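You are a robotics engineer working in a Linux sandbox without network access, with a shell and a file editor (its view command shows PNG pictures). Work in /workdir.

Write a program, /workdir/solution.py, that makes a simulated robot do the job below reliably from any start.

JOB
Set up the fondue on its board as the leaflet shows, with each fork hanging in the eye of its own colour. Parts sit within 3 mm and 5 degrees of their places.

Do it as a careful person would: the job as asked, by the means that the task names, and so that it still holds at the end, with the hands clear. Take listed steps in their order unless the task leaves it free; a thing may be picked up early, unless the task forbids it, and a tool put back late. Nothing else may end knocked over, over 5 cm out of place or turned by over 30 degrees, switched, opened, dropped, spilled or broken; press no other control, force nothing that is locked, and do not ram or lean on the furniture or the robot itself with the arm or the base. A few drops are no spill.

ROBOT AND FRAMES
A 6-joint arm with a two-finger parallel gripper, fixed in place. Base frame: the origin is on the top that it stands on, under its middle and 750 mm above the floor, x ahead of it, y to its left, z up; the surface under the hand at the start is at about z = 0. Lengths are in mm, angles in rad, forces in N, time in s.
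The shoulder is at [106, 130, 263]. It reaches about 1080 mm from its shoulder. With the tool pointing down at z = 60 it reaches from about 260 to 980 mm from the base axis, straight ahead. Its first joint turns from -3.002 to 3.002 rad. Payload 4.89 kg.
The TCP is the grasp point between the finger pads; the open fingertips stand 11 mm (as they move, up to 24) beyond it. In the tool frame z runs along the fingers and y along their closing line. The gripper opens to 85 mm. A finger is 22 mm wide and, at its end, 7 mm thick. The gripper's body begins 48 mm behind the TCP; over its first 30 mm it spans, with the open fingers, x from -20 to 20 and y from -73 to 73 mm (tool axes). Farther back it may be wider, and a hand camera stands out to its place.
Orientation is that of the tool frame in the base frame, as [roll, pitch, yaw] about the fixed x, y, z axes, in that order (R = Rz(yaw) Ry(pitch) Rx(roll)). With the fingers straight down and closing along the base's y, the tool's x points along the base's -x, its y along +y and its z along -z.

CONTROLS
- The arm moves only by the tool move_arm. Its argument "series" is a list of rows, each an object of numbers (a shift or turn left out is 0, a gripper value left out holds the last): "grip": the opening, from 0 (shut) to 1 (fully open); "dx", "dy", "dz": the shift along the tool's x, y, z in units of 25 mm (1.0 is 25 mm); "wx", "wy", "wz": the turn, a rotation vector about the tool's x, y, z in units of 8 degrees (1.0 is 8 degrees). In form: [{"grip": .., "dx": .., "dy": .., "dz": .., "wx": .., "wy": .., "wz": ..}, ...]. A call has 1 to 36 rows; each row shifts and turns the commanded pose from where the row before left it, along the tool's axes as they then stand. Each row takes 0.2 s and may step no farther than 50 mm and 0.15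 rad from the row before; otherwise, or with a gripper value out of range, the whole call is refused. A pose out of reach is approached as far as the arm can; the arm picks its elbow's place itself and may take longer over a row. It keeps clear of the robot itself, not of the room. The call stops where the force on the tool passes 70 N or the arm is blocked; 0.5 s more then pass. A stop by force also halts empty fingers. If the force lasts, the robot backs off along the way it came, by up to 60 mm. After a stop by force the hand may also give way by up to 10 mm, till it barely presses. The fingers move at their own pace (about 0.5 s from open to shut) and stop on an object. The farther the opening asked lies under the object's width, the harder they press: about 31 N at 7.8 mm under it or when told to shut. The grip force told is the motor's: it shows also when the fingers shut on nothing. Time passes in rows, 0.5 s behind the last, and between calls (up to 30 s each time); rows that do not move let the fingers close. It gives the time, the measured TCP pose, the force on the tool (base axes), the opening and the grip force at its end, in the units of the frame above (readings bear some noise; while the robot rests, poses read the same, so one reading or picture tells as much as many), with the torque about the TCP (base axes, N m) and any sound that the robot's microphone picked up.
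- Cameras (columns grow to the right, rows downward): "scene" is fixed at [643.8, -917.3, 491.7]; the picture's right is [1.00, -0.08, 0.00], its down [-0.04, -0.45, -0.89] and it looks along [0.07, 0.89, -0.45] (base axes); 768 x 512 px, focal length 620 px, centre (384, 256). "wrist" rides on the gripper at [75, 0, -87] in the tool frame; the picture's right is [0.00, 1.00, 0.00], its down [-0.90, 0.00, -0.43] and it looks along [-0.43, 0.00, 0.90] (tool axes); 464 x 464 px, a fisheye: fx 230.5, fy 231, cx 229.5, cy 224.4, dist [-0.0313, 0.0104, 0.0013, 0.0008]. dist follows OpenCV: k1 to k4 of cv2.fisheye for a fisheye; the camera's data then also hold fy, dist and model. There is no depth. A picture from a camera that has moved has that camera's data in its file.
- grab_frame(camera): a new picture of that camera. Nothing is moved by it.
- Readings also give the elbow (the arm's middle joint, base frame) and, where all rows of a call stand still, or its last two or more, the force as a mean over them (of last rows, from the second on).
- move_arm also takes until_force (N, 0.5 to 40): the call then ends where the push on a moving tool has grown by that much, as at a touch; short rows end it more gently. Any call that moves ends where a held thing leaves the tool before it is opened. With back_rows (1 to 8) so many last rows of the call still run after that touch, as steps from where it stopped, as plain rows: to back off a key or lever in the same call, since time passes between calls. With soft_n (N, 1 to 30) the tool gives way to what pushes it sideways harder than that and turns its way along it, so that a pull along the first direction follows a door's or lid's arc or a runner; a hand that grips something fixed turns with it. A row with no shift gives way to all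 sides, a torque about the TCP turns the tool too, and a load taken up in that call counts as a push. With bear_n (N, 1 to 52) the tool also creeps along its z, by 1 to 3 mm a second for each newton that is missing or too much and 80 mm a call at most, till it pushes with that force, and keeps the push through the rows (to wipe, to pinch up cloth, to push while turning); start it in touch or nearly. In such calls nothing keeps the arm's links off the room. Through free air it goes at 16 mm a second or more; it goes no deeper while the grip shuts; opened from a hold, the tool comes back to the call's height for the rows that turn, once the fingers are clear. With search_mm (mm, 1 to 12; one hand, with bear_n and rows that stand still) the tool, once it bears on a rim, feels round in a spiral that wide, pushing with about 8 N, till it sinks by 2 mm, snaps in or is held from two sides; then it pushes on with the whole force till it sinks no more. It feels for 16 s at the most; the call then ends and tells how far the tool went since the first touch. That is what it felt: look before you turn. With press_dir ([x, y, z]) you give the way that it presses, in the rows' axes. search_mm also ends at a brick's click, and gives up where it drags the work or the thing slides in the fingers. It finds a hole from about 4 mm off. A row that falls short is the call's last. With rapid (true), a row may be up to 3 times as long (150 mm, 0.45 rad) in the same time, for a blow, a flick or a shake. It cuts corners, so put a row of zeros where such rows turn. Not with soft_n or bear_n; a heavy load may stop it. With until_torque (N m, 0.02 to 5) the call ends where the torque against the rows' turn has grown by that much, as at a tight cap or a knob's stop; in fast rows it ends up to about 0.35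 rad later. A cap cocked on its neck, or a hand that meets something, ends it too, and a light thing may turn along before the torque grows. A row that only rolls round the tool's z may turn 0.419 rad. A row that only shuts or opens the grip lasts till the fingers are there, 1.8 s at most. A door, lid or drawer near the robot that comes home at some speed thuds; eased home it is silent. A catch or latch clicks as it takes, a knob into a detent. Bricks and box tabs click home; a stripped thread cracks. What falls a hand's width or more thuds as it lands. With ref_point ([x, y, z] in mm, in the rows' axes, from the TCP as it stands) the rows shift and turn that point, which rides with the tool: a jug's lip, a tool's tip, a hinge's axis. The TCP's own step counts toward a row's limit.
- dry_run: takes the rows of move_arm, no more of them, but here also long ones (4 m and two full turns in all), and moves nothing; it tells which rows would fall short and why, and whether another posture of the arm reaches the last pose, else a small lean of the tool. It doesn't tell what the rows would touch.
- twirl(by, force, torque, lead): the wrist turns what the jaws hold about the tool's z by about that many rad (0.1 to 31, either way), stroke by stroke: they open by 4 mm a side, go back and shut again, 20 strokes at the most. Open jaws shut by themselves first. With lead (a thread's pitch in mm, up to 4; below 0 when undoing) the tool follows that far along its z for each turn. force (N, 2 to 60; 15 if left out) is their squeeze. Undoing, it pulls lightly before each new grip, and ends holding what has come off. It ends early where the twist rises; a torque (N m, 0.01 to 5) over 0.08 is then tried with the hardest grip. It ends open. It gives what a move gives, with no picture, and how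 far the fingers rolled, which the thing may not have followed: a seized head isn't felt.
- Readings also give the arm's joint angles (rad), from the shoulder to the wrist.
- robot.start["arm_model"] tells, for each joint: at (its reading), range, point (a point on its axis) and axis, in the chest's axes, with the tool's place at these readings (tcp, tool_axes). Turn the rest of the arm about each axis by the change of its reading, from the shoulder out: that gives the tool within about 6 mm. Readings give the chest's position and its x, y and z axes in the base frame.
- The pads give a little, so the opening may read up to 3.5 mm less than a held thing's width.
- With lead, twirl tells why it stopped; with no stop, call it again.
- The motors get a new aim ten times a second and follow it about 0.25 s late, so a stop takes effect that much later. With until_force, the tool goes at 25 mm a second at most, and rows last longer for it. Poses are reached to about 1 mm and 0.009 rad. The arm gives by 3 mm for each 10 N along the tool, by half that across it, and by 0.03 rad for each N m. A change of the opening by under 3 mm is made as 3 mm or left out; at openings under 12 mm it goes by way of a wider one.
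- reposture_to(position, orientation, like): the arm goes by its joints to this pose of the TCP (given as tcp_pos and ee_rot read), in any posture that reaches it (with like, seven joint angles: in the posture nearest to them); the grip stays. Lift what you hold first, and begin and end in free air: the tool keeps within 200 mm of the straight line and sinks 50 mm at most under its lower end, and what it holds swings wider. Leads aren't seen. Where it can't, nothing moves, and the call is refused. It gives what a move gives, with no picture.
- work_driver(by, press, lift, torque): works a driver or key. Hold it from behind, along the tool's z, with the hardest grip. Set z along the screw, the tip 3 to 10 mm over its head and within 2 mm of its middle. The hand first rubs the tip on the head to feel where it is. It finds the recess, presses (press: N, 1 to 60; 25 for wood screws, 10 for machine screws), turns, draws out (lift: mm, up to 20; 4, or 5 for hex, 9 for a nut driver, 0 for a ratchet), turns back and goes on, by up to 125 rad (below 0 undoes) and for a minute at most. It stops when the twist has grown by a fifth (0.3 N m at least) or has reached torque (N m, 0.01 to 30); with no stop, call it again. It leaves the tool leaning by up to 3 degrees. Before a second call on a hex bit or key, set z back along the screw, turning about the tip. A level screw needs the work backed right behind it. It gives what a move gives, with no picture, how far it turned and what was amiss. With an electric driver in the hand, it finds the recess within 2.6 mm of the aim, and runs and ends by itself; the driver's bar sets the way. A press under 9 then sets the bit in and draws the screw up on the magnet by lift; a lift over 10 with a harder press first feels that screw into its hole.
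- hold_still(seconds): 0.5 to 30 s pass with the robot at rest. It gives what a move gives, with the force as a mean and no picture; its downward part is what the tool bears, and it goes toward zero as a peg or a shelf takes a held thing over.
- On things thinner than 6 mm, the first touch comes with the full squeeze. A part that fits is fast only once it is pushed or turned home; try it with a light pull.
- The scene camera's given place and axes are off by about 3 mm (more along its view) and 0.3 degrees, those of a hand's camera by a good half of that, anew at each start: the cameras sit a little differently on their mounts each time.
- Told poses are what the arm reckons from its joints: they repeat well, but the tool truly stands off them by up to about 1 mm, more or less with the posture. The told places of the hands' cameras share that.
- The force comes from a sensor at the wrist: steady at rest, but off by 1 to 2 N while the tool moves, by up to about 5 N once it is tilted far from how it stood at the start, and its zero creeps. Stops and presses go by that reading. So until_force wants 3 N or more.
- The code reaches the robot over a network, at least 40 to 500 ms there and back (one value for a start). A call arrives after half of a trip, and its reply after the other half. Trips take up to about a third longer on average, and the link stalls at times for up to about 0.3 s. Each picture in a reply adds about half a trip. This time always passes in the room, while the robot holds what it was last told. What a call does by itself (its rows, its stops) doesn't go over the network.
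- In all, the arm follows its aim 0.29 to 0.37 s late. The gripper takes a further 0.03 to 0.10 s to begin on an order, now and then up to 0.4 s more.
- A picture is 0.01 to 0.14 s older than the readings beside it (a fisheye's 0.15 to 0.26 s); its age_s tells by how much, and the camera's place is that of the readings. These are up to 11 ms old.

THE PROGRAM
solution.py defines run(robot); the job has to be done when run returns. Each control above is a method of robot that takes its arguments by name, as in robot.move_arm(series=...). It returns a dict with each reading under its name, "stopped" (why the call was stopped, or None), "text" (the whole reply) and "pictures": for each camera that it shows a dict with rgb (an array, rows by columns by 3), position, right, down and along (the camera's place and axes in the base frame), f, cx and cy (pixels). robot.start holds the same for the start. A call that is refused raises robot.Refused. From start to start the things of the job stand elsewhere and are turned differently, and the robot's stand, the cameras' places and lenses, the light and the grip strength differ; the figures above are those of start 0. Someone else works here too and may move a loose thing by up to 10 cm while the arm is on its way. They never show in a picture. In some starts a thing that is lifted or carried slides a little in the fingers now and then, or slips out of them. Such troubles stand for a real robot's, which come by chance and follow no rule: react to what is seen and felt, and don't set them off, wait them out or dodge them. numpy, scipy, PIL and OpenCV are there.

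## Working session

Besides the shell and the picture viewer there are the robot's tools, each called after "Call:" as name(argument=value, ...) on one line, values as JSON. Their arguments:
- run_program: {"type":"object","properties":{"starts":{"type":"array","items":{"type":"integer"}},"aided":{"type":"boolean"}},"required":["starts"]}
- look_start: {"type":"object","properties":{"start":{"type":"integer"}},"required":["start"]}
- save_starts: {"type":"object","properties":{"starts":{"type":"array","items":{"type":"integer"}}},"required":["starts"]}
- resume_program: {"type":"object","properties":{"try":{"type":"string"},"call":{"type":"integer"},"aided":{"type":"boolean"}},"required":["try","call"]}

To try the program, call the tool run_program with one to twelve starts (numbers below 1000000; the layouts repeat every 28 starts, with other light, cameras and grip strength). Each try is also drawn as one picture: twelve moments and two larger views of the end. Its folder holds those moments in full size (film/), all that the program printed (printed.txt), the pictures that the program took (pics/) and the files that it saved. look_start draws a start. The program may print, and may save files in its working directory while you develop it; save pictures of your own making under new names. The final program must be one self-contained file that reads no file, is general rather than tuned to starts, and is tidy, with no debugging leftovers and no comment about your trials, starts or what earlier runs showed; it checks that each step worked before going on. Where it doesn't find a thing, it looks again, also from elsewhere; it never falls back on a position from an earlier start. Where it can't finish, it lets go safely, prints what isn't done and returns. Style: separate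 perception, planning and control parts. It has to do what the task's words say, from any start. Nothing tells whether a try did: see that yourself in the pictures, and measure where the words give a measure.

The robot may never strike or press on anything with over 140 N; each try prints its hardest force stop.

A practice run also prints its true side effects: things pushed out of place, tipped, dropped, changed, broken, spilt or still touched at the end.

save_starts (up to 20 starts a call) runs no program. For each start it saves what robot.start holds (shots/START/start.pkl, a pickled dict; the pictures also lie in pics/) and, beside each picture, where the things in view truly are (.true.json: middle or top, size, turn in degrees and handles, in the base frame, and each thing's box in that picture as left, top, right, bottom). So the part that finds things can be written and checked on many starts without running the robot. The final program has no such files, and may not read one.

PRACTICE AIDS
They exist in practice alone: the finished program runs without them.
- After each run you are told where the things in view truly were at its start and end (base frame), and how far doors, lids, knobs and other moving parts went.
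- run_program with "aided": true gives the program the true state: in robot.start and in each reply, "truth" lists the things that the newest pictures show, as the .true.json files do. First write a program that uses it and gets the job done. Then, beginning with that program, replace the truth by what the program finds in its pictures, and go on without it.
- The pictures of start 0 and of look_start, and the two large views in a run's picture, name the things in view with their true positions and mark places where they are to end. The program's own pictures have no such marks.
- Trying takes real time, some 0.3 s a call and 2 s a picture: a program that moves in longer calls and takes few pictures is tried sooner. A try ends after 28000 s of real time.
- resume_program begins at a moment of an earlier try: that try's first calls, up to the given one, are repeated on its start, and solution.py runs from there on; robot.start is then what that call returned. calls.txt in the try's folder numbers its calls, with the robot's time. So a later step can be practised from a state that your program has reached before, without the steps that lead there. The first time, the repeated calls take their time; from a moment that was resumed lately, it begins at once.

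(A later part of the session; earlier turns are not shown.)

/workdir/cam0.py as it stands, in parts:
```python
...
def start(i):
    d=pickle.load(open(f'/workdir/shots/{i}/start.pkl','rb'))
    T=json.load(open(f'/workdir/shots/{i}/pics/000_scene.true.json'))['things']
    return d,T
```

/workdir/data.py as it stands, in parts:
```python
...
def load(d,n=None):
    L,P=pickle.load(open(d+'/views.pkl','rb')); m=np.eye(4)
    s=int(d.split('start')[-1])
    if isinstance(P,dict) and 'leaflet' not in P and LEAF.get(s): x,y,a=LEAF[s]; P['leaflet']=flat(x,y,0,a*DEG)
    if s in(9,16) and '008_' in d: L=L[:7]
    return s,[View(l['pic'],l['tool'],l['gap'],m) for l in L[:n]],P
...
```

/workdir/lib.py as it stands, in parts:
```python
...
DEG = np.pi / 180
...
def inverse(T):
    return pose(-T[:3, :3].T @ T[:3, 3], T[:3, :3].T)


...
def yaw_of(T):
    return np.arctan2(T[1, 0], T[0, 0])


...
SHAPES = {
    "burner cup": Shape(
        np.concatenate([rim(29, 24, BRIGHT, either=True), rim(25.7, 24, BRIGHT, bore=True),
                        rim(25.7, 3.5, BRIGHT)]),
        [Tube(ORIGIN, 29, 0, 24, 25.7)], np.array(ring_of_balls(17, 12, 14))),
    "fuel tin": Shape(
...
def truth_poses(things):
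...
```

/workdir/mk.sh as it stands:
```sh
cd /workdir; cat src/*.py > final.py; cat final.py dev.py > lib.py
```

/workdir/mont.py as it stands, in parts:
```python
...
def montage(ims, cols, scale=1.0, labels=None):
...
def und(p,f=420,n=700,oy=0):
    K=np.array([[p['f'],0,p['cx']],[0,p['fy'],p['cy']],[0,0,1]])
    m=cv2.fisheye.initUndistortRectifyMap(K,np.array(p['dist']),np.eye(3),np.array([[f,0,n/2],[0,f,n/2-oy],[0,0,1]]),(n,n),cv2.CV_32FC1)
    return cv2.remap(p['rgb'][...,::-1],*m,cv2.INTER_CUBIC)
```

```bash
cd /workdir && cat src/d_kin.py src/e_route.py src/f_arm.py
```

```text
# ======================================================================================
# Planning: kinematics and clearance
# ======================================================================================

class Kinematics:
    """Closed-form kinematics of the arm, for many postures at once."""

    def __init__(self, start):
        model = start["arm_model"]
        at, points = np.array(model["at"]), np.array(model["point"])
        side, reach = heading(at[0] + np.pi / 2), np.array(model["axis"][5])

        def in_plane(v):
            return np.linalg.norm(v - side * (v @ side))

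        self.base = points[0] + start["chest position"]
        self.upper = in_plane(points[3] - points[1])
        self.fore = in_plane(points[4] - points[3])
        self.offset = (points[5] - points[0]) @ side
        self.link = abs((points[6] - points[5]) @ reach)
        self.tool = (model["tcp"] - points[5]) @ model["axis"][6]
        self.limits = np.delete(np.array(model["range"]), 2, axis=0)

    def links(self, q):
        """For postures (n, 6): the sideways axis, elbow, three wrist points and tool poses."""
        q = np.atleast_2d(q)
        out, side = heading(q[:, 0]), heading(q[:, 0] + np.pi / 2)

        def swing(angle):
            return np.sin(angle)[:, None] * out + np.cos(angle)[:, None] * Z

        pitch = q[:, 1] + q[:, 2] - q[:, 3]
        link = swing(pitch + np.pi / 2)
        elbow = self.base + self.upper * swing(q[:, 1])
        first = elbow + self.fore * swing(q[:, 1] + q[:, 2])
        second = first + self.offset * side
        third = second + self.link * link
        z = np.cos(q[:, 4:5]) * side - np.sin(q[:, 4:5]) * swing(pitch)
        x = -np.cos(q[:, 5:6]) * link - np.sin(q[:, 5:6]) * np.cross(z, link)
        T = np.tile(np.eye(4), (len(q), 1, 1))
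        T[:, :3] = np.stack([x, np.cross(z, x), z, third + self.tool * z], -1)
        return side, elbow, first, second, third, T

    def forward(self, q):
        return self.links(q)[-1]

    def solve(self, T, wrist):
        """Postures for poses (n, 4, 4), with the wrist bent to the side +1 or -1; NaN where there is none."""
        T = np.asarray(T).reshape(-1, 4, 4)
        x, z = T[:, :3, 0], T[:, :3, 2]
        centre = T[:, :3, 3] - self.tool * z - self.base
        with np.errstate(invalid="ignore", divide="ignore"):
            q1 = np.arctan2(centre[:, 1], centre[:, 0]) - np.arcsin(self.offset / np.hypot(*centre[:, :2].T))
            out, side = heading(q1), heading(q1 + np.pi / 2)
            q5 = wrist * np.arccos(np.sum(side * z, 1))
            pitch = np.arctan2(-wrist * np.sum(z * out, 1), -wrist * z[:, 2])
            link = np.cos(pitch)[:, None] * out - np.sin(pitch)[:, None] * Z
            first = centre - self.link * link
            a, b = np.sum(first * out, 1), first[:, 2]
            q3 = np.arccos((a * a + b * b - self.upper ** 2 - self.fore ** 2) / (2 * self.upper * self.fore))
        q2 = np.arctan2(a, b) - np.arctan2(self.fore * np.sin(q3), self.upper + self.fore * np.cos(q3))
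        q6 = np.arctan2(-np.sum(x * np.cross(z, link), 1), -np.sum(x * link, 1))
        middle = self.limits.mean(1)
        return middle + wrap(np.stack([q1, q2, q3, q2 + q3 - pitch, q5, q6], 1) - middle)

    def slack(self, q):
        """The angle left to the nearest joint limit or stretched-out posture."""
        room = np.minimum(q - self.limits[:, 0], self.limits[:, 1] - q)
        room[..., 2] = np.minimum(room[..., 2], q[..., 2] - 0.15)
        return np.nan_to_num(np.minimum(room.min(-1), np.abs(q[..., 4]) - 0.25), nan=-1.0)


def finger_balls(gap):
    """Balls (x, y, z, radius) in the tool frame that cover the finger pads."""
    tip = fingertip(gap)
    return np.array([(x, s * (gap / 2 + 4), tip - back, 5) for s in (-1, 1) for x in (-6.5, 6.5)
                     for back in (5, 15, 26)])


def hand_balls(gap):
    """Balls that cover the finger links, the gripper's body and its camera."""
    tip = fingertip(gap)
    balls = [(0, 0, z, 40) for z in (-105, -130, -155)] + [(81, 0, -98, 22), (54, 0, -114, 18), (-30, 0, -105, 22)]
    for s in (-1, 1):
        balls += [(x, s * (gap / 2 + 8), tip - 36, 9) for x in (-6, 6)]
        balls += [(0, s * (gap / 2 + 10), tip - 53, 18), (0, s * (36 + gap / 4), -62, 19), (0, s * 18, -70, 24),
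                  (0, s * (42 + gap / 5), -86, 14)]
    return np.array(balls, float)


ROBOT_STAND = [Box(ORIGIN, (-125, -218, 55), (152, 115, 104)), Tube(ORIGIN, 105, 0, 60),
               Tube(shift(60), 76, 100, 200), Tube(shift(60), 62, 200, 330), Tube(shift(-85, -175), 30, 100, 1200)]


def segment_distance(points, a, b):
    """Distances of points (n, m, 3) from the segments a to b (n, 3)."""
    ab = (b - a)[:, None]
    p = points - a[:, None]
    t = np.clip(np.sum(p * ab, -1) / np.sum(ab * ab, -1), 0, 1)
    return np.linalg.norm(p - t[..., None] * ab, axis=-1)


class Clearance:
    """How far the arm, the hand and a load stay beyond their safe distances from everything."""
    ARM_MARGIN, HAND_MARGIN, FINGER_MARGIN, LOAD_MARGIN, SELF_MARGIN = 14, 5, 1, 12, 14

    def __init__(self, kinematics, solids):
        self.kin, self.solids = kinematics, list(solids)

    def arm_balls(self, q):
        side, elbow, first, second, third, T = self.kin.links(q)
        link, z = unit(third - second), T[:, :3, 2]
        balls = [(elbow + (first - elbow) * t + 7 * side, 43) for t in (0.3, 0.45, 0.6, 0.72, 0.84)]
        balls += [(first + side * d, 45) for d in (-12, 25, 65)]
        balls += [(second + link * d, 44) for d in (-18, 15, 50)]
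        balls += [(third + z * d, 43) for d in (-18, 20, 55)]
        return np.stack([b[0] for b in balls], 1), np.array([b[1] for b in balls], float), (side, elbow, first, T)

    def __call__(self, q, gap, load=None):
        """The least spare distance for each of the postures q; below zero is too close."""
        arm, arm_r, (side, elbow, first, T) = self.arm_balls(q)
        groups = [(hand_balls(gap), self.HAND_MARGIN), (finger_balls(gap), self.FINGER_MARGIN)]
        if load is not None:
            groups.append((load, self.LOAD_MARGIN))
        local = np.vstack([g[0] for g in groups])
        riding = np.einsum("nij,mj->nmi", T[:, :3, :3], local[:, :3]) + T[:, None, :3, 3]
        centres, radii = np.concatenate([arm, riding], 1), np.r_[arm_r, local[:, 3]]
        margins = np.concatenate([np.full(len(arm_r), self.ARM_MARGIN)] + [np.full(len(g), m) for g, m in groups])
        is_pad = margins == self.FINGER_MARGIN

        things = np.where(is_pad, centres[..., 2] + 40, centres[..., 2])
        for solid in self.solids:
            things = np.minimum(things, solid.distance(centres))
        spare = things - radii - margins

        body = np.min([solid.distance(centres) for solid in ROBOT_STAND], 0)
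        base = np.broadcast_to(self.kin.base, side.shape)
        body = np.minimum(body, segment_distance(centres, base, base + 140 * side) - 62)
        upper = segment_distance(centres, base + 138 * side, elbow + 138 * side) - 52
        body[:, 5:] = np.minimum(body, upper)[:, 5:]
        fore = segment_distance(riding, elbow + 7 * side, first + 7 * side) - 42
        body[:, len(arm_r):] = np.minimum(body[:, len(arm_r):], fore)
        return np.minimum(spare, body - radii - self.SELF_MARGIN).min(1)


# ======================================================================================
# Planning: routes
# ======================================================================================

JOINT_SLACK = 0.04


def between(corners, pace=0.04):
    """Postures along the straight lines in joint space through these corners."""
    legs = [np.linspace(a, b, int(np.abs(b - a).max() / pace) + 2)[1:] for a, b in zip(corners, corners[1:])]
    return np.vstack([corners[0], *legs])


def straight(A, B, pace=4.0):
    """Poses along the straight line from A to B."""
    d = difference(A, B)
    count = int(max(np.linalg.norm(d[:3]), 300 * np.linalg.norm(d[3:])) / pace) + 2
    return np.array([A @ step(d * t) for t in np.linspace(0, 1, count)])


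def raised(kin, q, height):
    """The posture with the same turn of the tool at this height, drawn toward the arm's easy range if need be."""
    T = kin.forward(q)[0]
    out = unit((T[:3, 3] - kin.base) * (1, 1, 0))
    for draw in (0, -40, 40, -90, 90, -160, 160):
        found = kin.solve(moved(T, max(height - T[2, 3], 0) * Z + draw * out), np.sign(q[4]))[0]
        if kin.slack(found) > JOINT_SLACK and np.abs(found - q).max() < 1.2:
            return found
    return q


def plan_route(clearance, start, goal, gap, load=None, upright=None):
    """Postures from start to goal that keep clear of everything, or None.

    Upright is a direction in the tool frame that has to keep pointing up."""
    kin = clearance.kin
    ends = np.minimum(clearance(np.array([start, goal]), gap, load), 25) - 1
    best, best_cost = None, np.inf
    for height in (None, 130, 190, 260, 340, 440):
        over = [start, goal] if height is None else [raised(kin, start, height), raised(kin, goal, height)]
        middle = (over[0] + over[1]) / 2
        hub = np.r_[middle[0], 0.1, 1.65, 1.75 if middle[4] > 0 else middle[3], np.sign(middle[4]) * np.pi / 2, middle[5]]
        for vias in ([], [raised(kin, middle, (height or 0) + 90)], [hub]):
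            corners = [start, over[0], *vias, over[1], goal]
            path = between(corners)
            tools = kin.forward(path)
            if upright is not None and (tools[:, 2, :3] @ upright).min() < np.cos(20 * DEG):
                continue
            from_ends = [np.linalg.norm(tools[:, :3, 3] - tools[k, :3, 3], axis=1) for k in (0, -1)]
            wanted = np.minimum(np.minimum(ends[0] + 0.1 * from_ends[0], ends[1] + 0.1 * from_ends[1]), 15)
            lack = np.max(wanted - clearance(path, gap, load))
            if lack > max(0, min(ends.min(), 10)):
                continue
            cost = np.linalg.norm(np.diff(tools[:, :3, 3], axis=0), axis=1).sum() + 40 * max(lack, 0)
            cost += 60 * np.abs(np.diff(path, axis=0)).max(1).sum()
            if cost < best_cost:
                best, best_cost = path, cost
    return best


CAMERA_IN_TOOL = pose((75, 0, -87)) @ spin(Y, -25.4 * DEG)


def looking_at(target, distance, yaw, slant):
    """The tool pose whose camera looks at target, toward yaw and slanted this much from straight down."""
    camera = moved(hand_down(yaw, -slant), target) @ shift(z=-distance)
    return camera @ inverse(CAMERA_IN_TOOL)


# ======================================================================================
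# Control
# ======================================================================================

class Trouble(Exception):
    """A step did not go as planned."""


class Arm:
    """Moves the tool along poses and keeps the newest readings."""
    FULL_GAP, MAX_ROWS = 85.0, 36

    def __init__(self, robot):
        self.robot, self.reading = robot, robot.start
        self.mount = np.eye(4)

    @property
    def pose(self):
        return pose(self.reading["tcp_pos"], Rotation.from_euler("xyz", self.reading["ee_rot"]).as_matrix())

    @property
    def joints(self):
        return np.delete(np.array(self.reading["joint angles"], float), 2)

    @property
    def gap(self):
        return float(self.reading["finger_gap"])

    @property
    def force(self):
        return np.array(self.reading.get("mean force", self.reading["contact_force"]), float)

    @staticmethod
    def row(A, B):
        d = difference(A, B)
        return dict(zip(("dx", "dy", "dz", "wx", "wy", "wz"), map(float, np.r_[d[:3] / 25, d[3:] / (8 * DEG)])))

    def send(self, rows, **options):
        self.reading = self.robot.move_arm(series=rows, **options)
        return self.reading["stopped"]

    def follow(self, path, stride=42.0, gap=None, **options):
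        """Runs through a dense list of poses, easing in and out. Gives the reason if the call was stopped."""
        shifts = np.linalg.norm(np.diff(path[:, :3, 3], axis=0), axis=1)
        turns = Rotation.from_matrix(path[:-1, :3, :3].transpose(0, 2, 1) @ path[1:, :3, :3]).magnitude()
        marks = np.r_[0, np.cumsum(np.maximum(shifts, turns * 330) / stride + 1e-9)]
        count = int(marks[-1] + 2.2) if marks[-1] > 0.25 else 1
        paces = np.minimum(np.minimum(np.arange(count) + 0.7, count - 0.3 - np.arange(count)) / 2, 1)
        stops = []
        for at in np.interp(np.cumsum(paces) / paces.sum() * marks[-1], marks, np.arange(len(path))):
            i = min(int(at), len(path) - 2)
            stops.append(path[i] @ step(difference(path[i], path[i + 1]) * (at - i)))
        for first in range(0, count, self.MAX_ROWS):
            poses = [self.pose] + stops[first:first + self.MAX_ROWS]
            if np.linalg.norm(poses[1][:3, 3] - poses[0][:3, 3]) > 49 or \
                    np.linalg.norm(difference(*poses[:2])[3:]) > 0.148:
                return "the arm is off its path"
            rows = [self.row(A, B) for A, B in zip(poses, poses[1:])]
            if gap is not None:
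                rows[0]["grip"] = gap / self.FULL_GAP
            stopped = self.send(rows, **options)
            if stopped:
                return stopped
        if np.linalg.norm(self.pose[:3, 3] - path[-1][:3, 3]) > 12:
            return "the arm fell short"
        return None

    def line(self, target, stride=25.0, **options):
        return self.follow(straight(self.pose, target), stride, **options)

    def settle(self, target, point=(0, 0, 0), within=0.35):
        """Small corrections till this point of the tool is over its place at target."""
        for _ in range(3):
            if np.linalg.norm((carry(self.pose, point) - carry(target, point))[:2]) < within:
                break
            stopped = self.send([self.row(self.pose, target), {"dx": 0.0}])
            if stopped:
                return stopped
        return None

    def grip(self, gap):
        self.send([{"grip": gap / self.FULL_GAP}, {"dx": 0.0}, {"dx": 0.0}])

    def rest(self, seconds=0.6):
        self.reading = self.robot.hold_still(seconds=seconds)

    def change_posture(self, T, q):
        self.reading = self.robot.reposture_to(
            position=T[:3, 3].tolist(), orientation=Rotation.from_matrix(T[:3, :3]).as_euler("xyz").tolist(),
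            like=np.insert(q, 2, 0).tolist())

    def look(self):
        """A picture from the hand's camera, taken once the arm has come to rest."""
        self.rest(0.5)
        picture = self.robot.grab_frame(camera="wrist")["pictures"]["wrist"]
        return View(picture, self.pose, self.gap, self.mount)
```

```bash
cd /workdir && cat dev.py e4.py data.py t3.py mont.py; ls runs; ls shots/0 shots/0/pics
```

```text
import pickle
np.set_printoptions(precision=2, suppress=True, linewidth=170)
LOG = []
def dev_look(self):
    self.rest(0.5)
    picture = self.robot.grab_frame(camera="wrist")["pictures"]["wrist"]
    LOG.append(dict(pic=picture, tool=self.pose, gap=self.gap, mount=self.mount.copy(), clock=self.reading['clock']))
    v = View(picture, self.pose, self.gap, self.mount); v.index = len(LOG) - 1
    return v
Arm.look = dev_look
def dev_save(extra=None): pickle.dump((LOG, extra), open('views.pkl', 'wb'))
def truth_poses(things):
    out = {}; forks = iter(('green', 'red', 'blue', 'yellow'))
    for t in things:
        n, c, y = t['name'], np.array(t['centre'], float), t['yaw'] * DEG
        if n == 'fondue fork':
            d = y + 90 * DEG; p = c - 22 * heading(d); out[next(forks) + ' fork'] = lying(p[0], p[1], 20, d)
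        elif n == 'fondue pot':
            p = c - 30.5 * heading(y - 90 * DEG); out[n] = flat(p[0], p[1], 0, y - 90 * DEG)
        else: out[n] = flat(c[0], c[1], 0, y)
    return out
def run(robot):
    arm=Arm(robot); kin=Kinematics(robot.start); P=truth_poses(robot.start['truth'])
    solids=[Box(ORIGIN,(200,-900,0),(1300,700,262))]
    cl=Clearance(kin,solids)
    def go(T,cl):
        q=kin.solve(T,1)[0]
        if kin.slack(q)<0.04: print('no ik'); return False
        path=plan_route(cl,arm.joints,q,85)
        if path is None: print('no route'); return False
        r=arm.follow(kin.forward(path))
        if r: print(r)
        return True
    arm.line(moved(arm.pose,(max(340-arm.pose[2,3],0))*Z))
    for r,az,sl in [(300,25,10),(300,-20,10),(330,-68,10),(860,-40,28),(860,-12,28),(860,16,28)]:
        t=kin.base*(1,1,0)+r*heading(az*DEG)
        if r<500: t=t+130*heading(az*DEG)
        if go(looking_at(t,440/np.cos(sl*DEG),az*DEG,sl*DEG),cl): arm.look()
    B=P['fondue board']; cl=Clearance(kin,[s.placed(B) for s in board_shape().solids])
    az=np.arctan2(B[1,3],B[0,3]-60)
    for x,dy,sl,dist in [(-30,0,0,270),(50,-100,25,280),(50,100,25,280),(20,0,42,330)]:
        if go(looking_at(carry(B,(x,0,20)),dist,az+dy*DEG,sl*DEG),cl): arm.look()
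    dev_save(P)
from lib import *
import glob
LEAF={1:(677,176,-7),16:None,21:(731,98,6),23:(507,329,51),27:(593,361,40)}
def load(d,n=None):
    L,P=pickle.load(open(d+'/views.pkl','rb')); m=np.eye(4)
    s=int(d.split('start')[-1])
    if isinstance(P,dict) and 'leaflet' not in P and LEAF.get(s): x,y,a=LEAF[s]; P['leaflet']=flat(x,y,0,a*DEG)
    if s in(9,16) and '008_' in d: L=L[:7]
    return s,[View(l['pic'],l['tool'],l['gap'],m) for l in L[:n]],P
SURVEYS=sorted(glob.glob('/workdir/runs/00[78]_start*'))
from data import *
import time,sys
for d in SURVEYS:
    s,V,P=load(d,6); t=time.time(); line=[]
    coarse=Floorplan(V,(-100,-900),(1300,700),5); fine=Floorplan(V,(0,-800),(1200,550),2)
    for n in SIGNS:
        z=20 if 'fork' in n else 0
        c=candidates(coarse if n in('fondue board','leaflet') else fine,n,z)
        if n not in P: line.append(f'{n}: ? {c[0][0]:.2f} {c[1][0]:.2f}'); continue
        ref=(lambda x,y,a: np.array([x,y])-33*heading(a)[:2]) if 'fork' in n else (lambda x,y,a: np.array([x,y]))
        tp=carry(P[n],(0,0,33))[:2] if 'fork' in n else P[n][:2,3]
        e=[np.linalg.norm(ref(*k[1:])-tp) for k in c]; k=int(np.argmin(e)); fal=max([x[0] for x,ee in zip(c,e) if ee>50]+[0])
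        line.append(f"{n.split()[0 if 'fork' in n else -1]} {c[k][0]:.2f}/{fal:.2f} e{e[k]:.0f}")
    print(s,' | '.join(line),f'{time.time()-t:.0f}s',flush=True)
import cv2, numpy as np, sys
def montage(ims, cols, scale=1.0, labels=None):
    out=[]
    h=max(i.shape[0] for i in ims); w=max(i.shape[1] for i in ims)
    for k,im in enumerate(ims):
        c=np.zeros((h,w,3),np.uint8); c[:im.shape[0],:im.shape[1]]=im if im.ndim==3 else im[...,None]
        c=cv2.resize(c,None,fx=scale,fy=scale,interpolation=cv2.INTER_AREA if scale<1 else cv2.INTER_CUBIC)
        if labels: cv2.putText(c,str(labels[k]),(3,15),0,0.5,(0,255,255),1)
        out.append(c)
    while len(out)%cols: out.append(np.zeros_like(out[0]))
    return np.vstack([np.hstack(out[i:i+cols]) for i in range(0,len(out),cols)])
def und(p,f=420,n=700,oy=0):
    K=np.array([[p['f'],0,p['cx']],[0,p['fy'],p['cy']],[0,0,1]])
    m=cv2.fisheye.initUndistortRectifyMap(K,np.array(p['dist']),np.eye(3),np.array([[f,0,n/2],[0,f,n/2-oy],[0,0,1]]),(n,n),cv2.CV_32FC1)
    return cv2.remap(p['rgb'][...,::-1],*m,cv2.INTER_CUBIC)
002_start1
004_start10
005_start10
006_start10
007_start11
007_start2
008_start1
008_start12
008_start16
008_start21
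008_start23
008_start25
008_start27
008_start9
shots/0:
pics
start.pkl

shots/0/pics:
000_scene.json
000_scene.png
000_scene.true.json
000_wrist.json
000_wrist.png
000_wrist.true.json
```

```bash
cd /workdir && cat shots/0/pics/000_scene.true.json | head -c 5000; echo; cat shots/0/pics/000_scene.json; python -c "
import pickle
s=pickle.load(open('shots/0/start.pkl','rb')); print(s.keys()); print(s['text'][:3000])"; cat cam0.py
```

```text
{"time_s": 0.0, "things": [{"name": "fondue board", "centre": [653.0, 15.0, 68.0], "size": [300.0, 180.0, 135.0], "yaw": 46.0, "tilt": 0, "foot_top_z": [0.0, 135.0], "box": [238, 154, 436, 309]}, {"name": "burner cup", "centre": [1062.0, 237.0, 12.0], "size": [58.0, 58.0, 24.0], "yaw": -122.0, "tilt": 0, "foot_top_z": [0.0, 24.0], "box": [524, 184, 554, 205]}, {"name": "fuel tin", "centre": [742.0, -163.0, 20.0], "size": [48.0, 48.0, 40.0], "yaw": 51.0, "tilt": 0, "foot_top_z": [0.0, 40.0], "box": [390, 280, 424, 320]}, {"name": "flame ring", "centre": [795.0, -79.0, 8.0], "size": [57.0, 57.0, 16.0], "yaw": 93.0, "tilt": 0, "foot_top_z": [0.0, 16.0], "box": [415, 264, 452, 291]}, {"name": "snuffer", "centre": [631.0, -220.0, 16.0], "size": [42.0, 42.0, 31.0], "yaw": 136.0, "tilt": 0, "foot_top_z": [0.0, 31.0], "box": [314, 315, 345, 346]}, {"name": "iron stand", "centre": [943.0, 82.0, 43.0], "size": [128.0, 128.0, 86.0], "yaw": -140.0, "tilt": 0, "foot_top_z": [0.0, 86.0], "box": [468, 178, 542, 245]}, {"name": "fondue pot", "centre": [845.0, 237.0, 36.0], "size": [140.0, 201.0, 72.0], "yaw": -35.0, "tilt": 0, "foot_top_z": [0.0, 72.0], "box": [407, 154, 477, 206]}, {"name": "pot lid", "centre": [387.0, -140.0, 20.0], "size": [142.0, 142.0, 39.0], "yaw": 23.0, "tilt": 0, "foot_top_z": [0.0, 39.0], "box": [105, 283, 210, 338]}, {"name":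 "fondue fork", "centre": [550.0, -369.0, 20.0], "size": [14.0, 14.0, 176.0], "yaw": -52.0, "tilt": 90, "foot_top_z": [13.0, 27.0], "box": [182, 368, 321, 447]}, {"name": "fondue fork", "centre": [528.0, -341.0, 20.0], "size": [14.0, 14.0, 176.0], "yaw": -52.0, "tilt": 90, "foot_top_z": [13.0, 27.0], "box": [167, 354, 304, 429]}, {"name": "fondue fork", "centre": [506.0, -313.0, 20.0], "size": [14.0, 14.0, 176.0], "yaw": -52.0, "tilt": 90, "foot_top_z": [13.0, 27.0], "box": [152, 342, 287, 412]}, {"name": "fondue fork", "centre": [484.0, -284.0, 20.0], "size": [14.0, 14.0, 176.0], "yaw": -52.0, "tilt": 90, "foot_top_z": [13.0, 27.0], "box": [138, 331, 271, 396]}, {"name": "fork rest", "centre": [515.0, -328.0, 12.0], "size": [170.0, 144.0, 24.0], "yaw": -142.0, "tilt": 0, "foot_top_z": [0.0, 24.0], "box": [138, 339, 326, 463]}]}
{"position": [643.8, -917.3, 491.7], "right": [0.9968, -0.0802, 0.0], "down": [-0.0365, -0.4534, -0.8905], "along": [0.0715, 0.8877, -0.4549], "f": 620.4, "cx": 384.0, "cy": 256.0, "age_s": 0.073}dict_keys(['stopped', 'text', 'clock', 'tcp_pos', 'ee_rot', 'contact_force', 'wrist_torque', 'finger_gap', 'finger_force', 'joint angles', 'elbow', 'chest position', 'chest axes', 'pictures', 'arm_model'])
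clock: 0.0
tcp_pos: [638.6, -60.3, 321.5]
ee_rot: [-3.141, 0.0, 3.142]
contact_force: [0.0, 0.0, 0.0]
wrist_torque: [0.0, 0.0, 0.0]
finger_gap: 85.1
finger_force: 0.1
joint angles: [-0.337, 0.216, 0.0, 1.653, 1.869, 1.571, -0.337]
elbow: [147.8, -23.0, 677.9]
chest position: [0.1, -0.1, 262.8]
chest axes: [[1.0, 0.0002, 0.0], [-0.0002, 1.0, 0.0], [0.0, 0.0, 1.0]]
from base import *
from mont import montage
def proj(p,P):
    M=np.array([p['right'],p['down'],p['along']]); X=(np.asarray(P,float)-p['position'])@M.T
    if p.get('model')=='fisheye':
        r=np.hypot(X[...,0],X[...,1])+1e-9; t=np.arctan2(r,X[...,2]); k=p['dist']
        td=t*(1+k[0]*t**2+k[1]*t**4+k[2]*t**6+k[3]*t**8)
        return np.stack([p['f']*td*X[...,0]/r+p['cx'],p['fy']*td*X[...,1]/r+p['cy']],-1)
    return np.stack([p['f']*X[...,0]/X[...,2]+p['cx'],p['f']*X[...,1]/X[...,2]+p['cy']],-1)
def rect(p,o,u,v,w,h,s,grid=0):
    a,b=np.meshgrid((np.arange(int(w*s))-w*s/2)/s,(np.arange(int(h*s))-h*s/2)/s)
    P=np.array(o,float)+a[...,None]*np.array(u,float)-b[...,None]*np.array(v,float)
    uv=proj(p,P).astype(np.float32)
    im=cv2.remap(np.ascontiguousarray(p['rgb'][...,::-1]),uv[...,0],uv[...,1],cv2.INTER_CUBIC)
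    if grid:
        ov=im.copy()
        for g in np.arange(-int(max(w,h)/2/grid)*grid,max(w,h)/2+1,grid):
            col=(255,0,255) if g==0 else (255,255,0)
            cv2.line(ov,(int(w*s/2+g*s),0),(int(w*s/2+g*s),int(h*s)),col,1); cv2.line(ov,(0,int(h*s/2+g*s)),(int(w*s),int(h*s/2+g*s)),col,1)
        im=cv2.addWeighted(im,0.7,ov,0.3,0)
    return im
def start(i):
    d=pickle.load(open(f'/workdir/shots/{i}/start.pkl','rb'))
    T=json.load(open(f'/workdir/shots/{i}/pics/000_scene.true.json'))['things']
    return d,T
```

View /workdir/start0/pics/000_scene.png

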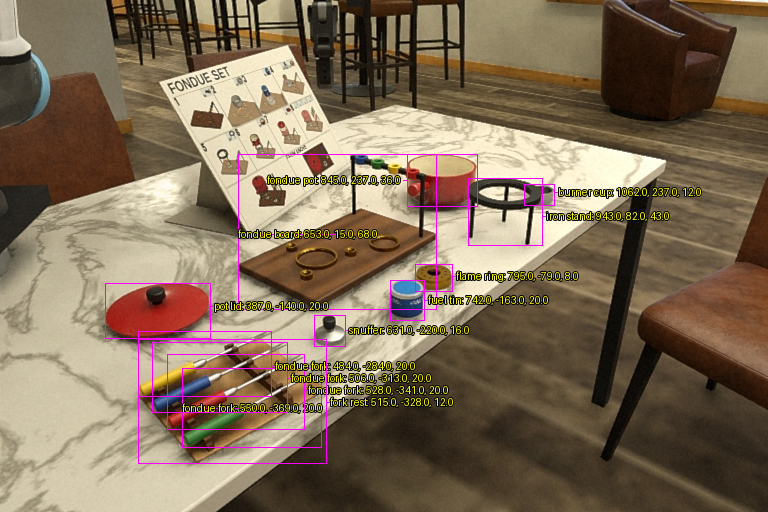

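```bash
cd /workdir && cat > layouts.py <<'EOF'
from lib import *
import json
def layout(i):
    s=pickle.load(open(f'/workdir/shots/{i}/start.pkl','rb'))
    T=json.load(open(f'/workdir/shots/{i}/pics/000_scene.true.json'))['things']
    W=json.load(open(f'/workdir/shots/{i}/pics/000_wrist.true.json'))['things']
    names={t['name'] for t in T}
    T=T+[t for t in W if t['name'] not in names]
    return s,truth_poses(T),T
if __name__=='__main__':
    for i in range(28):
        s,P,T=layout(i); B=P['fondue board']
        def rel(n):
            if n not in P: return '   -   '
            D=inverse(B)@P[n]; return f"{D[0,3]:.0f},{D[1,3]:.0f},{yaw_of(D)/DEG:.0f}"
        print(i,len(T),f"B {B[0,3]:.0f},{B[1,3]:.0f},{yaw_of(B)/DEG:.0f}",'leaf',rel('leaflet'),'rest',rel('fork rest'),'|',' '.join(f"{n.split()[-1]} {P[n][0,3]:.0f},{P[n][1,3]:.0f}" for n in list(SHAPES)[:7] if n in P), 'tcp',s['tcp_pos'])
EOF
sh mk.sh; python layouts.py
```

```text
0 13 B 653,15,46 leaf    -    rest -343,-139,172 | cup 1062,237 tin 742,-163 ring 795,-79 snuffer 631,-220 stand 943,82 pot 862,262 lid 387,-140 tcp [638.6, -60.3, 321.5]
1 13 B 609,-158,180 leaf    -    rest 384,119,12 | cup 1057,-242 tin 478,-321 ring 577,-311 snuffer 731,-304 stand 869,-279 pot 914,-86 lid 314,-83 tcp [524.0, -370.4, 277.9]
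2 13 B 469,-140,1 leaf 119,261,-5 rest    -    | cup 1018,-290 tin 579,-337 ring 432,-385 snuffer 868,-360 stand 740,-348 pot 820,-142 lid 207,-82 tcp [563.2, -234.2, 319.4]
3 12 B 552,-159,-5 leaf    -    rest    -    | cup 961,-313 tin 453,-335 ring 595,-348 snuffer 329,-335 stand 778,-351 pot 824,-168 lid 248,-133 tcp [460.5, -251.7, 350.7]
4 14 B 650,-3,45 leaf 189,333,-11 rest -295,-60,178 | cup 1082,228 tin 696,-189 ring 785,-100 snuffer 836,-41 stand 955,112 pot 819,253 lid 380,-127 tcp [596.7, -43.8, 248.8]
5 13 B 497,-220,4 leaf    -    rest -369,-139,162 | cup 830,-404 tin 373,-395 ring 461,-393 snuffer 560,-407 stand 695,-436 pot 834,-195 lid 226,-200 tcp [250.9, -447.8, 302.8]
6 13 B 516,-116,11 leaf    -    rest -358,-109,157 | cup 954,-262 tin 478,-304 ring 347,-313 snuffer 658,-312 stand 802,-337 pot 844,-77 lid 220,-73 tcp [339.2, -334.8, 339.1]
7 13 B 645,69,49 leaf    -    rest -334,-151,167 | cup 1077,217 tin 668,-141 ring 754,-44 snuffer 838,57 stand 931,139 pot 838,286 lid 430,-131 tcp [595.5, -228.0, 312.9]
8 13 B 492,-157,-8 leaf    -    rest -244,-222,-171 | cup 873,-319 tin 356,-395 ring 455,-388 snuffer 525,-315 stand 706,-363 pot 785,-138 lid 222,-135 tcp [339.1, -537.0, 348.3]
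9 13 B 469,-410,171 leaf -99,-310,178 rest    -    | cup 956,-527 tin 566,-624 ring 435,-621 snuffer 308,-572 stand 792,-586 pot 771,-406 lid 197,-338 tcp [405.7, -240.2, 288.8]
10 14 B 539,-148,0 leaf 69,263,-8 rest -314,-149,168 | cup 989,-322 tin 387,-338 ring 470,-335 snuffer 551,-383 stand 817,-358 pot 820,-153 lid 250,-68 tcp [431.0, -12.0, 259.6]
11 13 B 637,24,50 leaf 233,264,-3 rest    -    | cup 1047,345 tin 900,43 ring 765,-79 snuffer 714,-149 stand 971,139 pot 837,264 lid 353,-77 tcp [542.2, 93.2, 314.3]
12 13 B 584,-56,178 leaf -84,-254,-179 rest    -    | cup 1012,-232 tin 577,-242 ring 686,-246 snuffer 412,-253 stand 839,-252 pot 903,-58 lid 298,-39 tcp [559.3, 74.1, 304.8]
13 13 B 552,-15,43 leaf    -    rest -274,-122,-170 | cup 1019,190 tin 565,-201 ring 658,-176 snuffer 781,-17 stand 902,36 pot 870,222 lid 315,-154 tcp [528.3, -219.5, 296.9]
14 14 B 509,-169,3 leaf 88,276,-3 rest -345,-132,172 | cup 956,-358 tin 319,-319 ring 424,-363 snuffer 536,-343 stand 774,-345 pot 938,-125 lid 214,-121 tcp [424.5, -165.3, 325.8]
15 13 B 573,-10,43 leaf    -    rest -356,-172,155 | cup 959,180 tin 637,-219 ring 824,-87 snuffer 731,-69 stand 907,21 pot 852,314 lid 337,-137 tcp [421.6, -407.6, 281.3]
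16 13 B 477,-426,-2 leaf    -    rest -308,-142,174 | cup 950,-551 tin 318,-612 ring 458,-603 snuffer 593,-635 stand 769,-574 pot 771,-396 lid 203,-293 tcp [268.2, -579.1, 263.3]
17 13 B 610,43,41 leaf 186,257,3 rest    -    | cup 972,200 tin 632,-170 ring 740,-130 snuffer 812,-6 stand 919,68 pot 850,271 lid 419,-157 tcp [461.9, 399.2, 288.8]
18 13 B 569,-68,7 leaf 140,253,-9 rest    -    | cup 999,-287 tin 501,-273 ring 600,-255 snuffer 678,-292 stand 880,-203 pot 838,-36 lid 271,-43 tcp [512.9, 117.7, 345.9]
19 13 B 486,-430,-12 leaf    -    rest -313,-202,-158 | cup 964,-511 tin 364,-628 ring 452,-628 snuffer 568,-623 stand 762,-612 pot 776,-419 lid 210,-339 tcp [206.0, -429.3, 278.0]
20 13 B 602,-122,-5 leaf 112,306,-10 rest    -    | cup 1048,-247 tin 512,-335 ring 635,-310 snuffer 714,-302 stand 863,-285 pot 903,-94 lid 323,23 tcp [495.2, 119.7, 353.2]
21 13 B 601,-187,-7 leaf    -    rest -365,-129,-141 | cup 995,-313 tin 474,-392 ring 564,-363 snuffer 668,-393 stand 819,-380 pot 881,-140 lid 330,-57 tcp [324.6, -319.1, 311.4]
22 13 B 644,-195,-168 leaf    -    rest 384,39,-6 | cup 1044,-294 tin 531,-379 ring 639,-370 snuffer 777,-387 stand 915,-356 pot 982,-154 lid 384,-137 tcp [397.0, -354.0, 269.4]
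23 13 B 670,-1,41 leaf    -    rest -292,-55,154 | cup 1064,206 tin 535,95 ring 709,-198 snuffer 988,267 stand 936,117 pot 837,293 lid 343,-54 tcp [529.7, -148.3, 349.5]
24 13 B 630,53,48 leaf 138,275,-16 rest    -    | cup 1059,176 tin 681,-141 ring 809,-60 snuffer 845,37 stand 948,110 pot 855,269 lid 417,-107 tcp [536.0, 248.0, 341.5]
25 14 B 658,11,-135 leaf -78,-334,170 rest 284,62,3 | cup 1076,234 tin 686,-219 ring 764,-100 snuffer 870,-25 stand 959,117 pot 827,243 lid 372,-98 tcp [457.9, 75.5, 307.2]
26 13 B 654,32,45 leaf    -    rest -352,-92,-173 | cup 1082,213 tin 805,-7 ring 701,-141 snuffer 879,19 stand 965,112 pot 897,333 lid 364,-22 tcp [598.1, -167.8, 300.8]
27 13 B 681,42,40 leaf    -    rest -309,-151,-175 | cup 1083,241 tin 684,-194 ring 775,-111 snuffer 859,-3 stand 957,135 pot 837,287 lid 442,-94 tcp [539.8, -69.4, 297.5]
```

```bash
cd /workdir && cat > t4.py <<'EOF'
from cam0 import *
import pickle
S=pickle.load(open('runs/005_start10/shots.pkl','rb'))
print(type(S), len(S))
x=S[0] if isinstance(S,list) else S
print(x.keys() if hasattr(x,'keys') else [type(a) for a in x])
EOF
python t4.py; cat e3.py | head -60; cat base.py | head -30; ls v | tail -40
```

```text
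<class 'list'> 25
dict_keys(['pic', 'cam', 'p', 'R', 'truth'])
def run(robot):
    a=Arm(robot)
    cp,cR=a.p,a.R
    def go(p,R,grip=None,extra=0,step=45,**kw):
        nonlocal cp,cR
        p=np.array(p,float); rows=a.rows(cp,cR,p,R,step)+[dict(dx=0.)]*extra
        if grip is not None: rows[0]['grip']=grip
        a.last=robot.move_arm(series=rows,**kw); cp,cR=p,R
        print('go',p,'err',a.p-p,np.degrees(Rot.from_matrix(a.R@R.T).as_rotvec()),a.last['contact_force'],a.last['stopped'],a.last['clock'])
        if a.last['stopped']: cp,cR=a.p,a.R
    def hold():
        a.last=robot.hold_still(seconds=1.0); print('  hold err',a.p-cp,np.degrees(Rot.from_matrix(a.R@cR.T).as_rotvec()),a.last['contact_force'])
    R=down(0)
    go([450,-150,300],R); hold()
    go([680,-330,200],R,grip=0); hold(); print(a.last['text']); print([k for k in a.last])
    a.snap()
    for d in [(0,0,-50),(1,0,0),(1,0,0),(0,1,0),(0,-.5,0),(0,-.5,0),(-2,0,0),(0,0,-1),(0,0,1),(0,0,0),(0,0,0),(0,0,-5),(0,0,-5),(0,0,-5)]:
        go(cp+d,R)
    hold()
    go([680,-330,40],R); go([680,-330,15],R,step=3,until_force=4); print(a.last['text']); hold()
    go([680,-330,40],R); go([680,-330,40],R,grip=58/85,extra=3);go([680,-330,10],R,step=1.5,until_force=4); hold(); print(a.last['finger_gap'])
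    go([680,-330,150],R); go([500,-200,400],R,grip=1)
    def dry(p,R):
        r=robot.dry_run(series=a.rows(a.p,a.R,np.array(p,float),R,100,.3)); print('dry',p,r)
    dry([250,-68,150],R); dry([210,-180,20],R); dry([1200,0,100],R)
    go([450,-250,500],R)
    q=ik(a.p,a.R,-1); print(q)
    Rr=down(np.pi); q=ik(a.p,Rr,-1); print(q)
    a.last=robot.reposture_to(position=list(a.p),orientation=list(Rot.from_matrix(Rr).as_euler('xyz')),like=list(np.insert(q,2,0))); print(a.last['text'])
    a.snap('scene'); cp,cR=a.p,a.R
    go([400,-250,300],Rr)
    dry([250,-68,30],Rr); dry([207,-82,30],Rr); dry([206,-175,20],Rr);dry([162,-234,20],Rr)
    go([300,-150,100],Rr); a.snap('scene'); a.snap()
    a.save()
import numpy as np, cv2, pickle, json
from scipy.spatial.transform import Rotation as Rot
np.set_printoptions(precision=2, suppress=True, linewidth=160)
def unit(v):
    v=np.asarray(v,float); return v/np.linalg.norm(v)
def rz(a): return Rot.from_euler('z',a).as_matrix()
class Arm:
    def __init__(s,robot):
        s.r=robot; s.last=robot.start; s.shots=[]
    @property
    def p(s): return np.array(s.last['tcp_pos'],float)
    @property
    def R(s): return Rot.from_euler('xyz',s.last['ee_rot']).as_matrix()
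    def rows(s,p0,R0,p1,R1,step=45,turn=0.14):
        rv=Rot.from_matrix(R0.T@R1).as_rotvec()
        n=max(1,int(np.ceil(max(np.linalg.norm(p1-p0)/step,np.linalg.norm(rv)/turn))))
        out=[]
        for i in range(n):
            Ri=R0@Rot.from_rotvec(rv*i/n).as_matrix()
            d=Ri.T@(p1-p0)/n/25; w=np.degrees(rv/n)/8
            out.append(dict(dx=float(d[0]),dy=float(d[1]),dz=float(d[2]),wx=float(w[0]),wy=float(w[1]),wz=float(w[2])))
        return out
    def go(s,p,R=None,grip=None,step=45,turn=0.14,**kw):
        p=np.array(p,float); R=s.R if R is None else R
        rows=s.rows(s.p,s.R,p,R,step,turn)
        if grip is not None: rows[0]['grip']=grip
        for i in range(0,len(rows),36):
            s.last=s.r.move_arm(series=rows[i:i+36],**kw)
            if s.last['stopped']: break
        print('go',p,'err',s.p-p,'rot',np.degrees(Rot.from_matrix(s.R@R.T).as_rotvec()),'F',s.last['contact_force'],'gap',s.last['finger_gap'],s.last['stopped'],'pics',list(s.last.get('pictures',{})))
a.png
b.png
board.pkl
c.png
sc0.png
sc1.png
sc2.png
wr0.png
wr1.png
wr2.png
```

```bash
cd /workdir && cat > t4.py <<'EOF'
from cam0 import *
from mont import und
import pickle
S=pickle.load(open('runs/005_start10/shots.pkl','rb'))
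ims=[];lab=[]
for i,s in enumerate(S):
    if s['cam']!='wrist': continue
    if np.linalg.norm(s['p'][:2]-(225,-297))<260:
        ims.append(und(s['pic'],420,600)); lab.append(f"{i} {s['p'].round()}")
print(lab)
cv2.imwrite('v/a.png',montage(ims[:4],2,1.0,lab))
EOF
python t4.py
```

```text
['0 [ 417. -338.   74.]', '1 [ 362. -338.   82.]', '3 [ 453. -335.   61.]', '12 [ 296. -103.  139.]', '13 [255. -99. 119.]', '21 [ 247. -320.   99.]', '22 [ 310. -334.   59.]', '23 [ 222. -262.  184.]']
```

View /workdir/v/a.png

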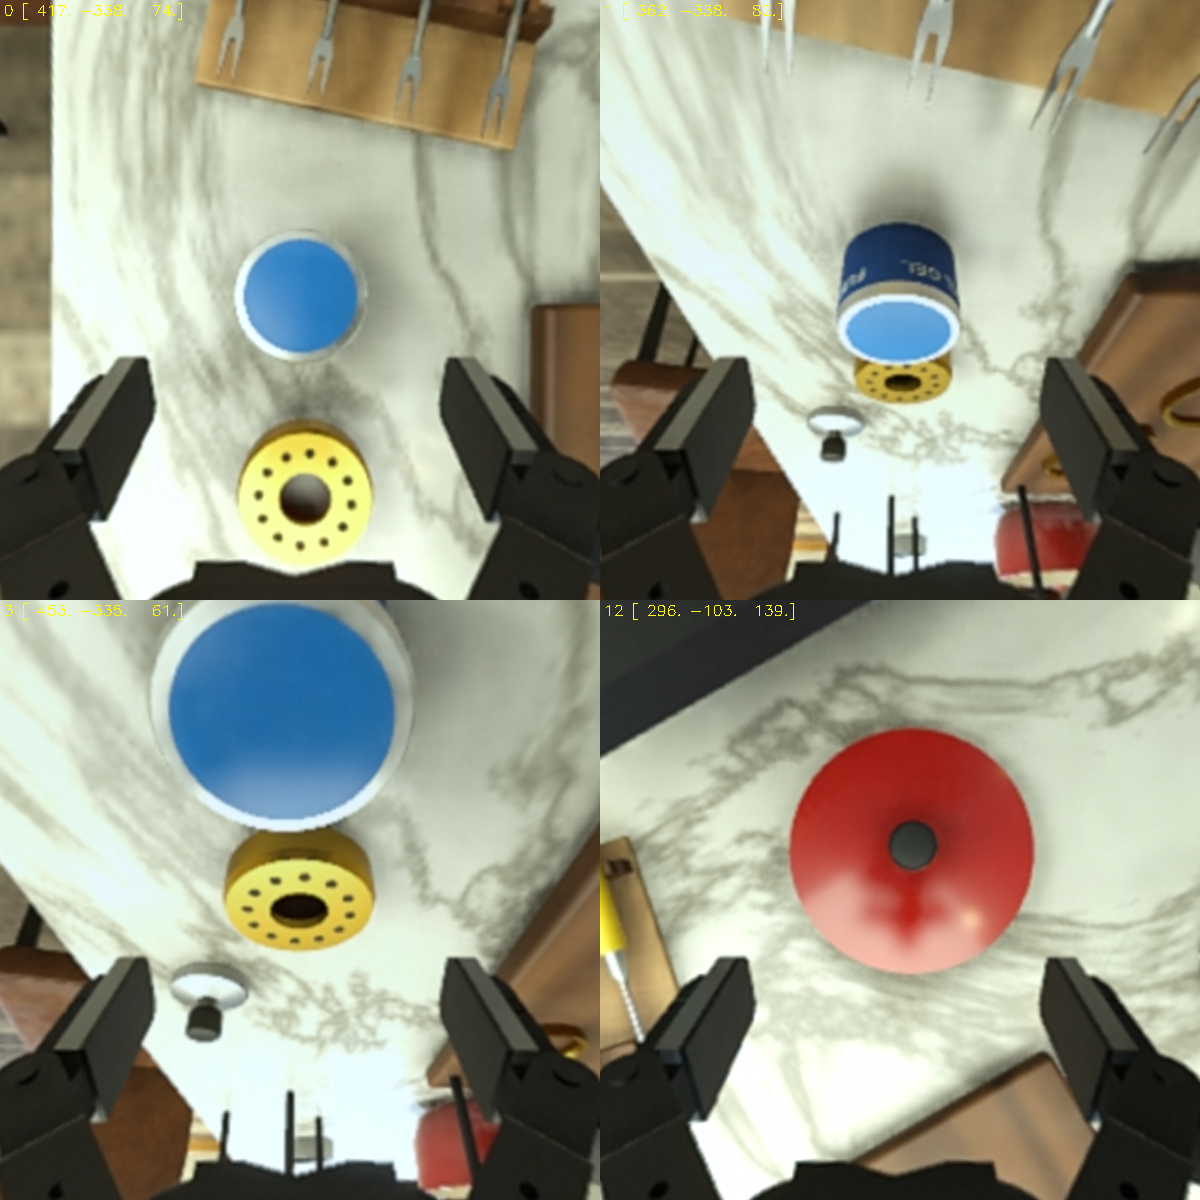

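```bash
cd /workdir && cat >> t4.py <<'EOF'
cv2.imwrite('v/a.png',montage(ims[5:8],3,0.85,lab[5:8]))
EOF
python t4.py
```

```text
['0 [ 417. -338.   74.]', '1 [ 362. -338.   82.]', '3 [ 453. -335.   61.]', '12 [ 296. -103.  139.]', '13 [255. -99. 119.]', '21 [ 247. -320.   99.]', '22 [ 310. -334.   59.]', '23 [ 222. -262.  184.]']
```

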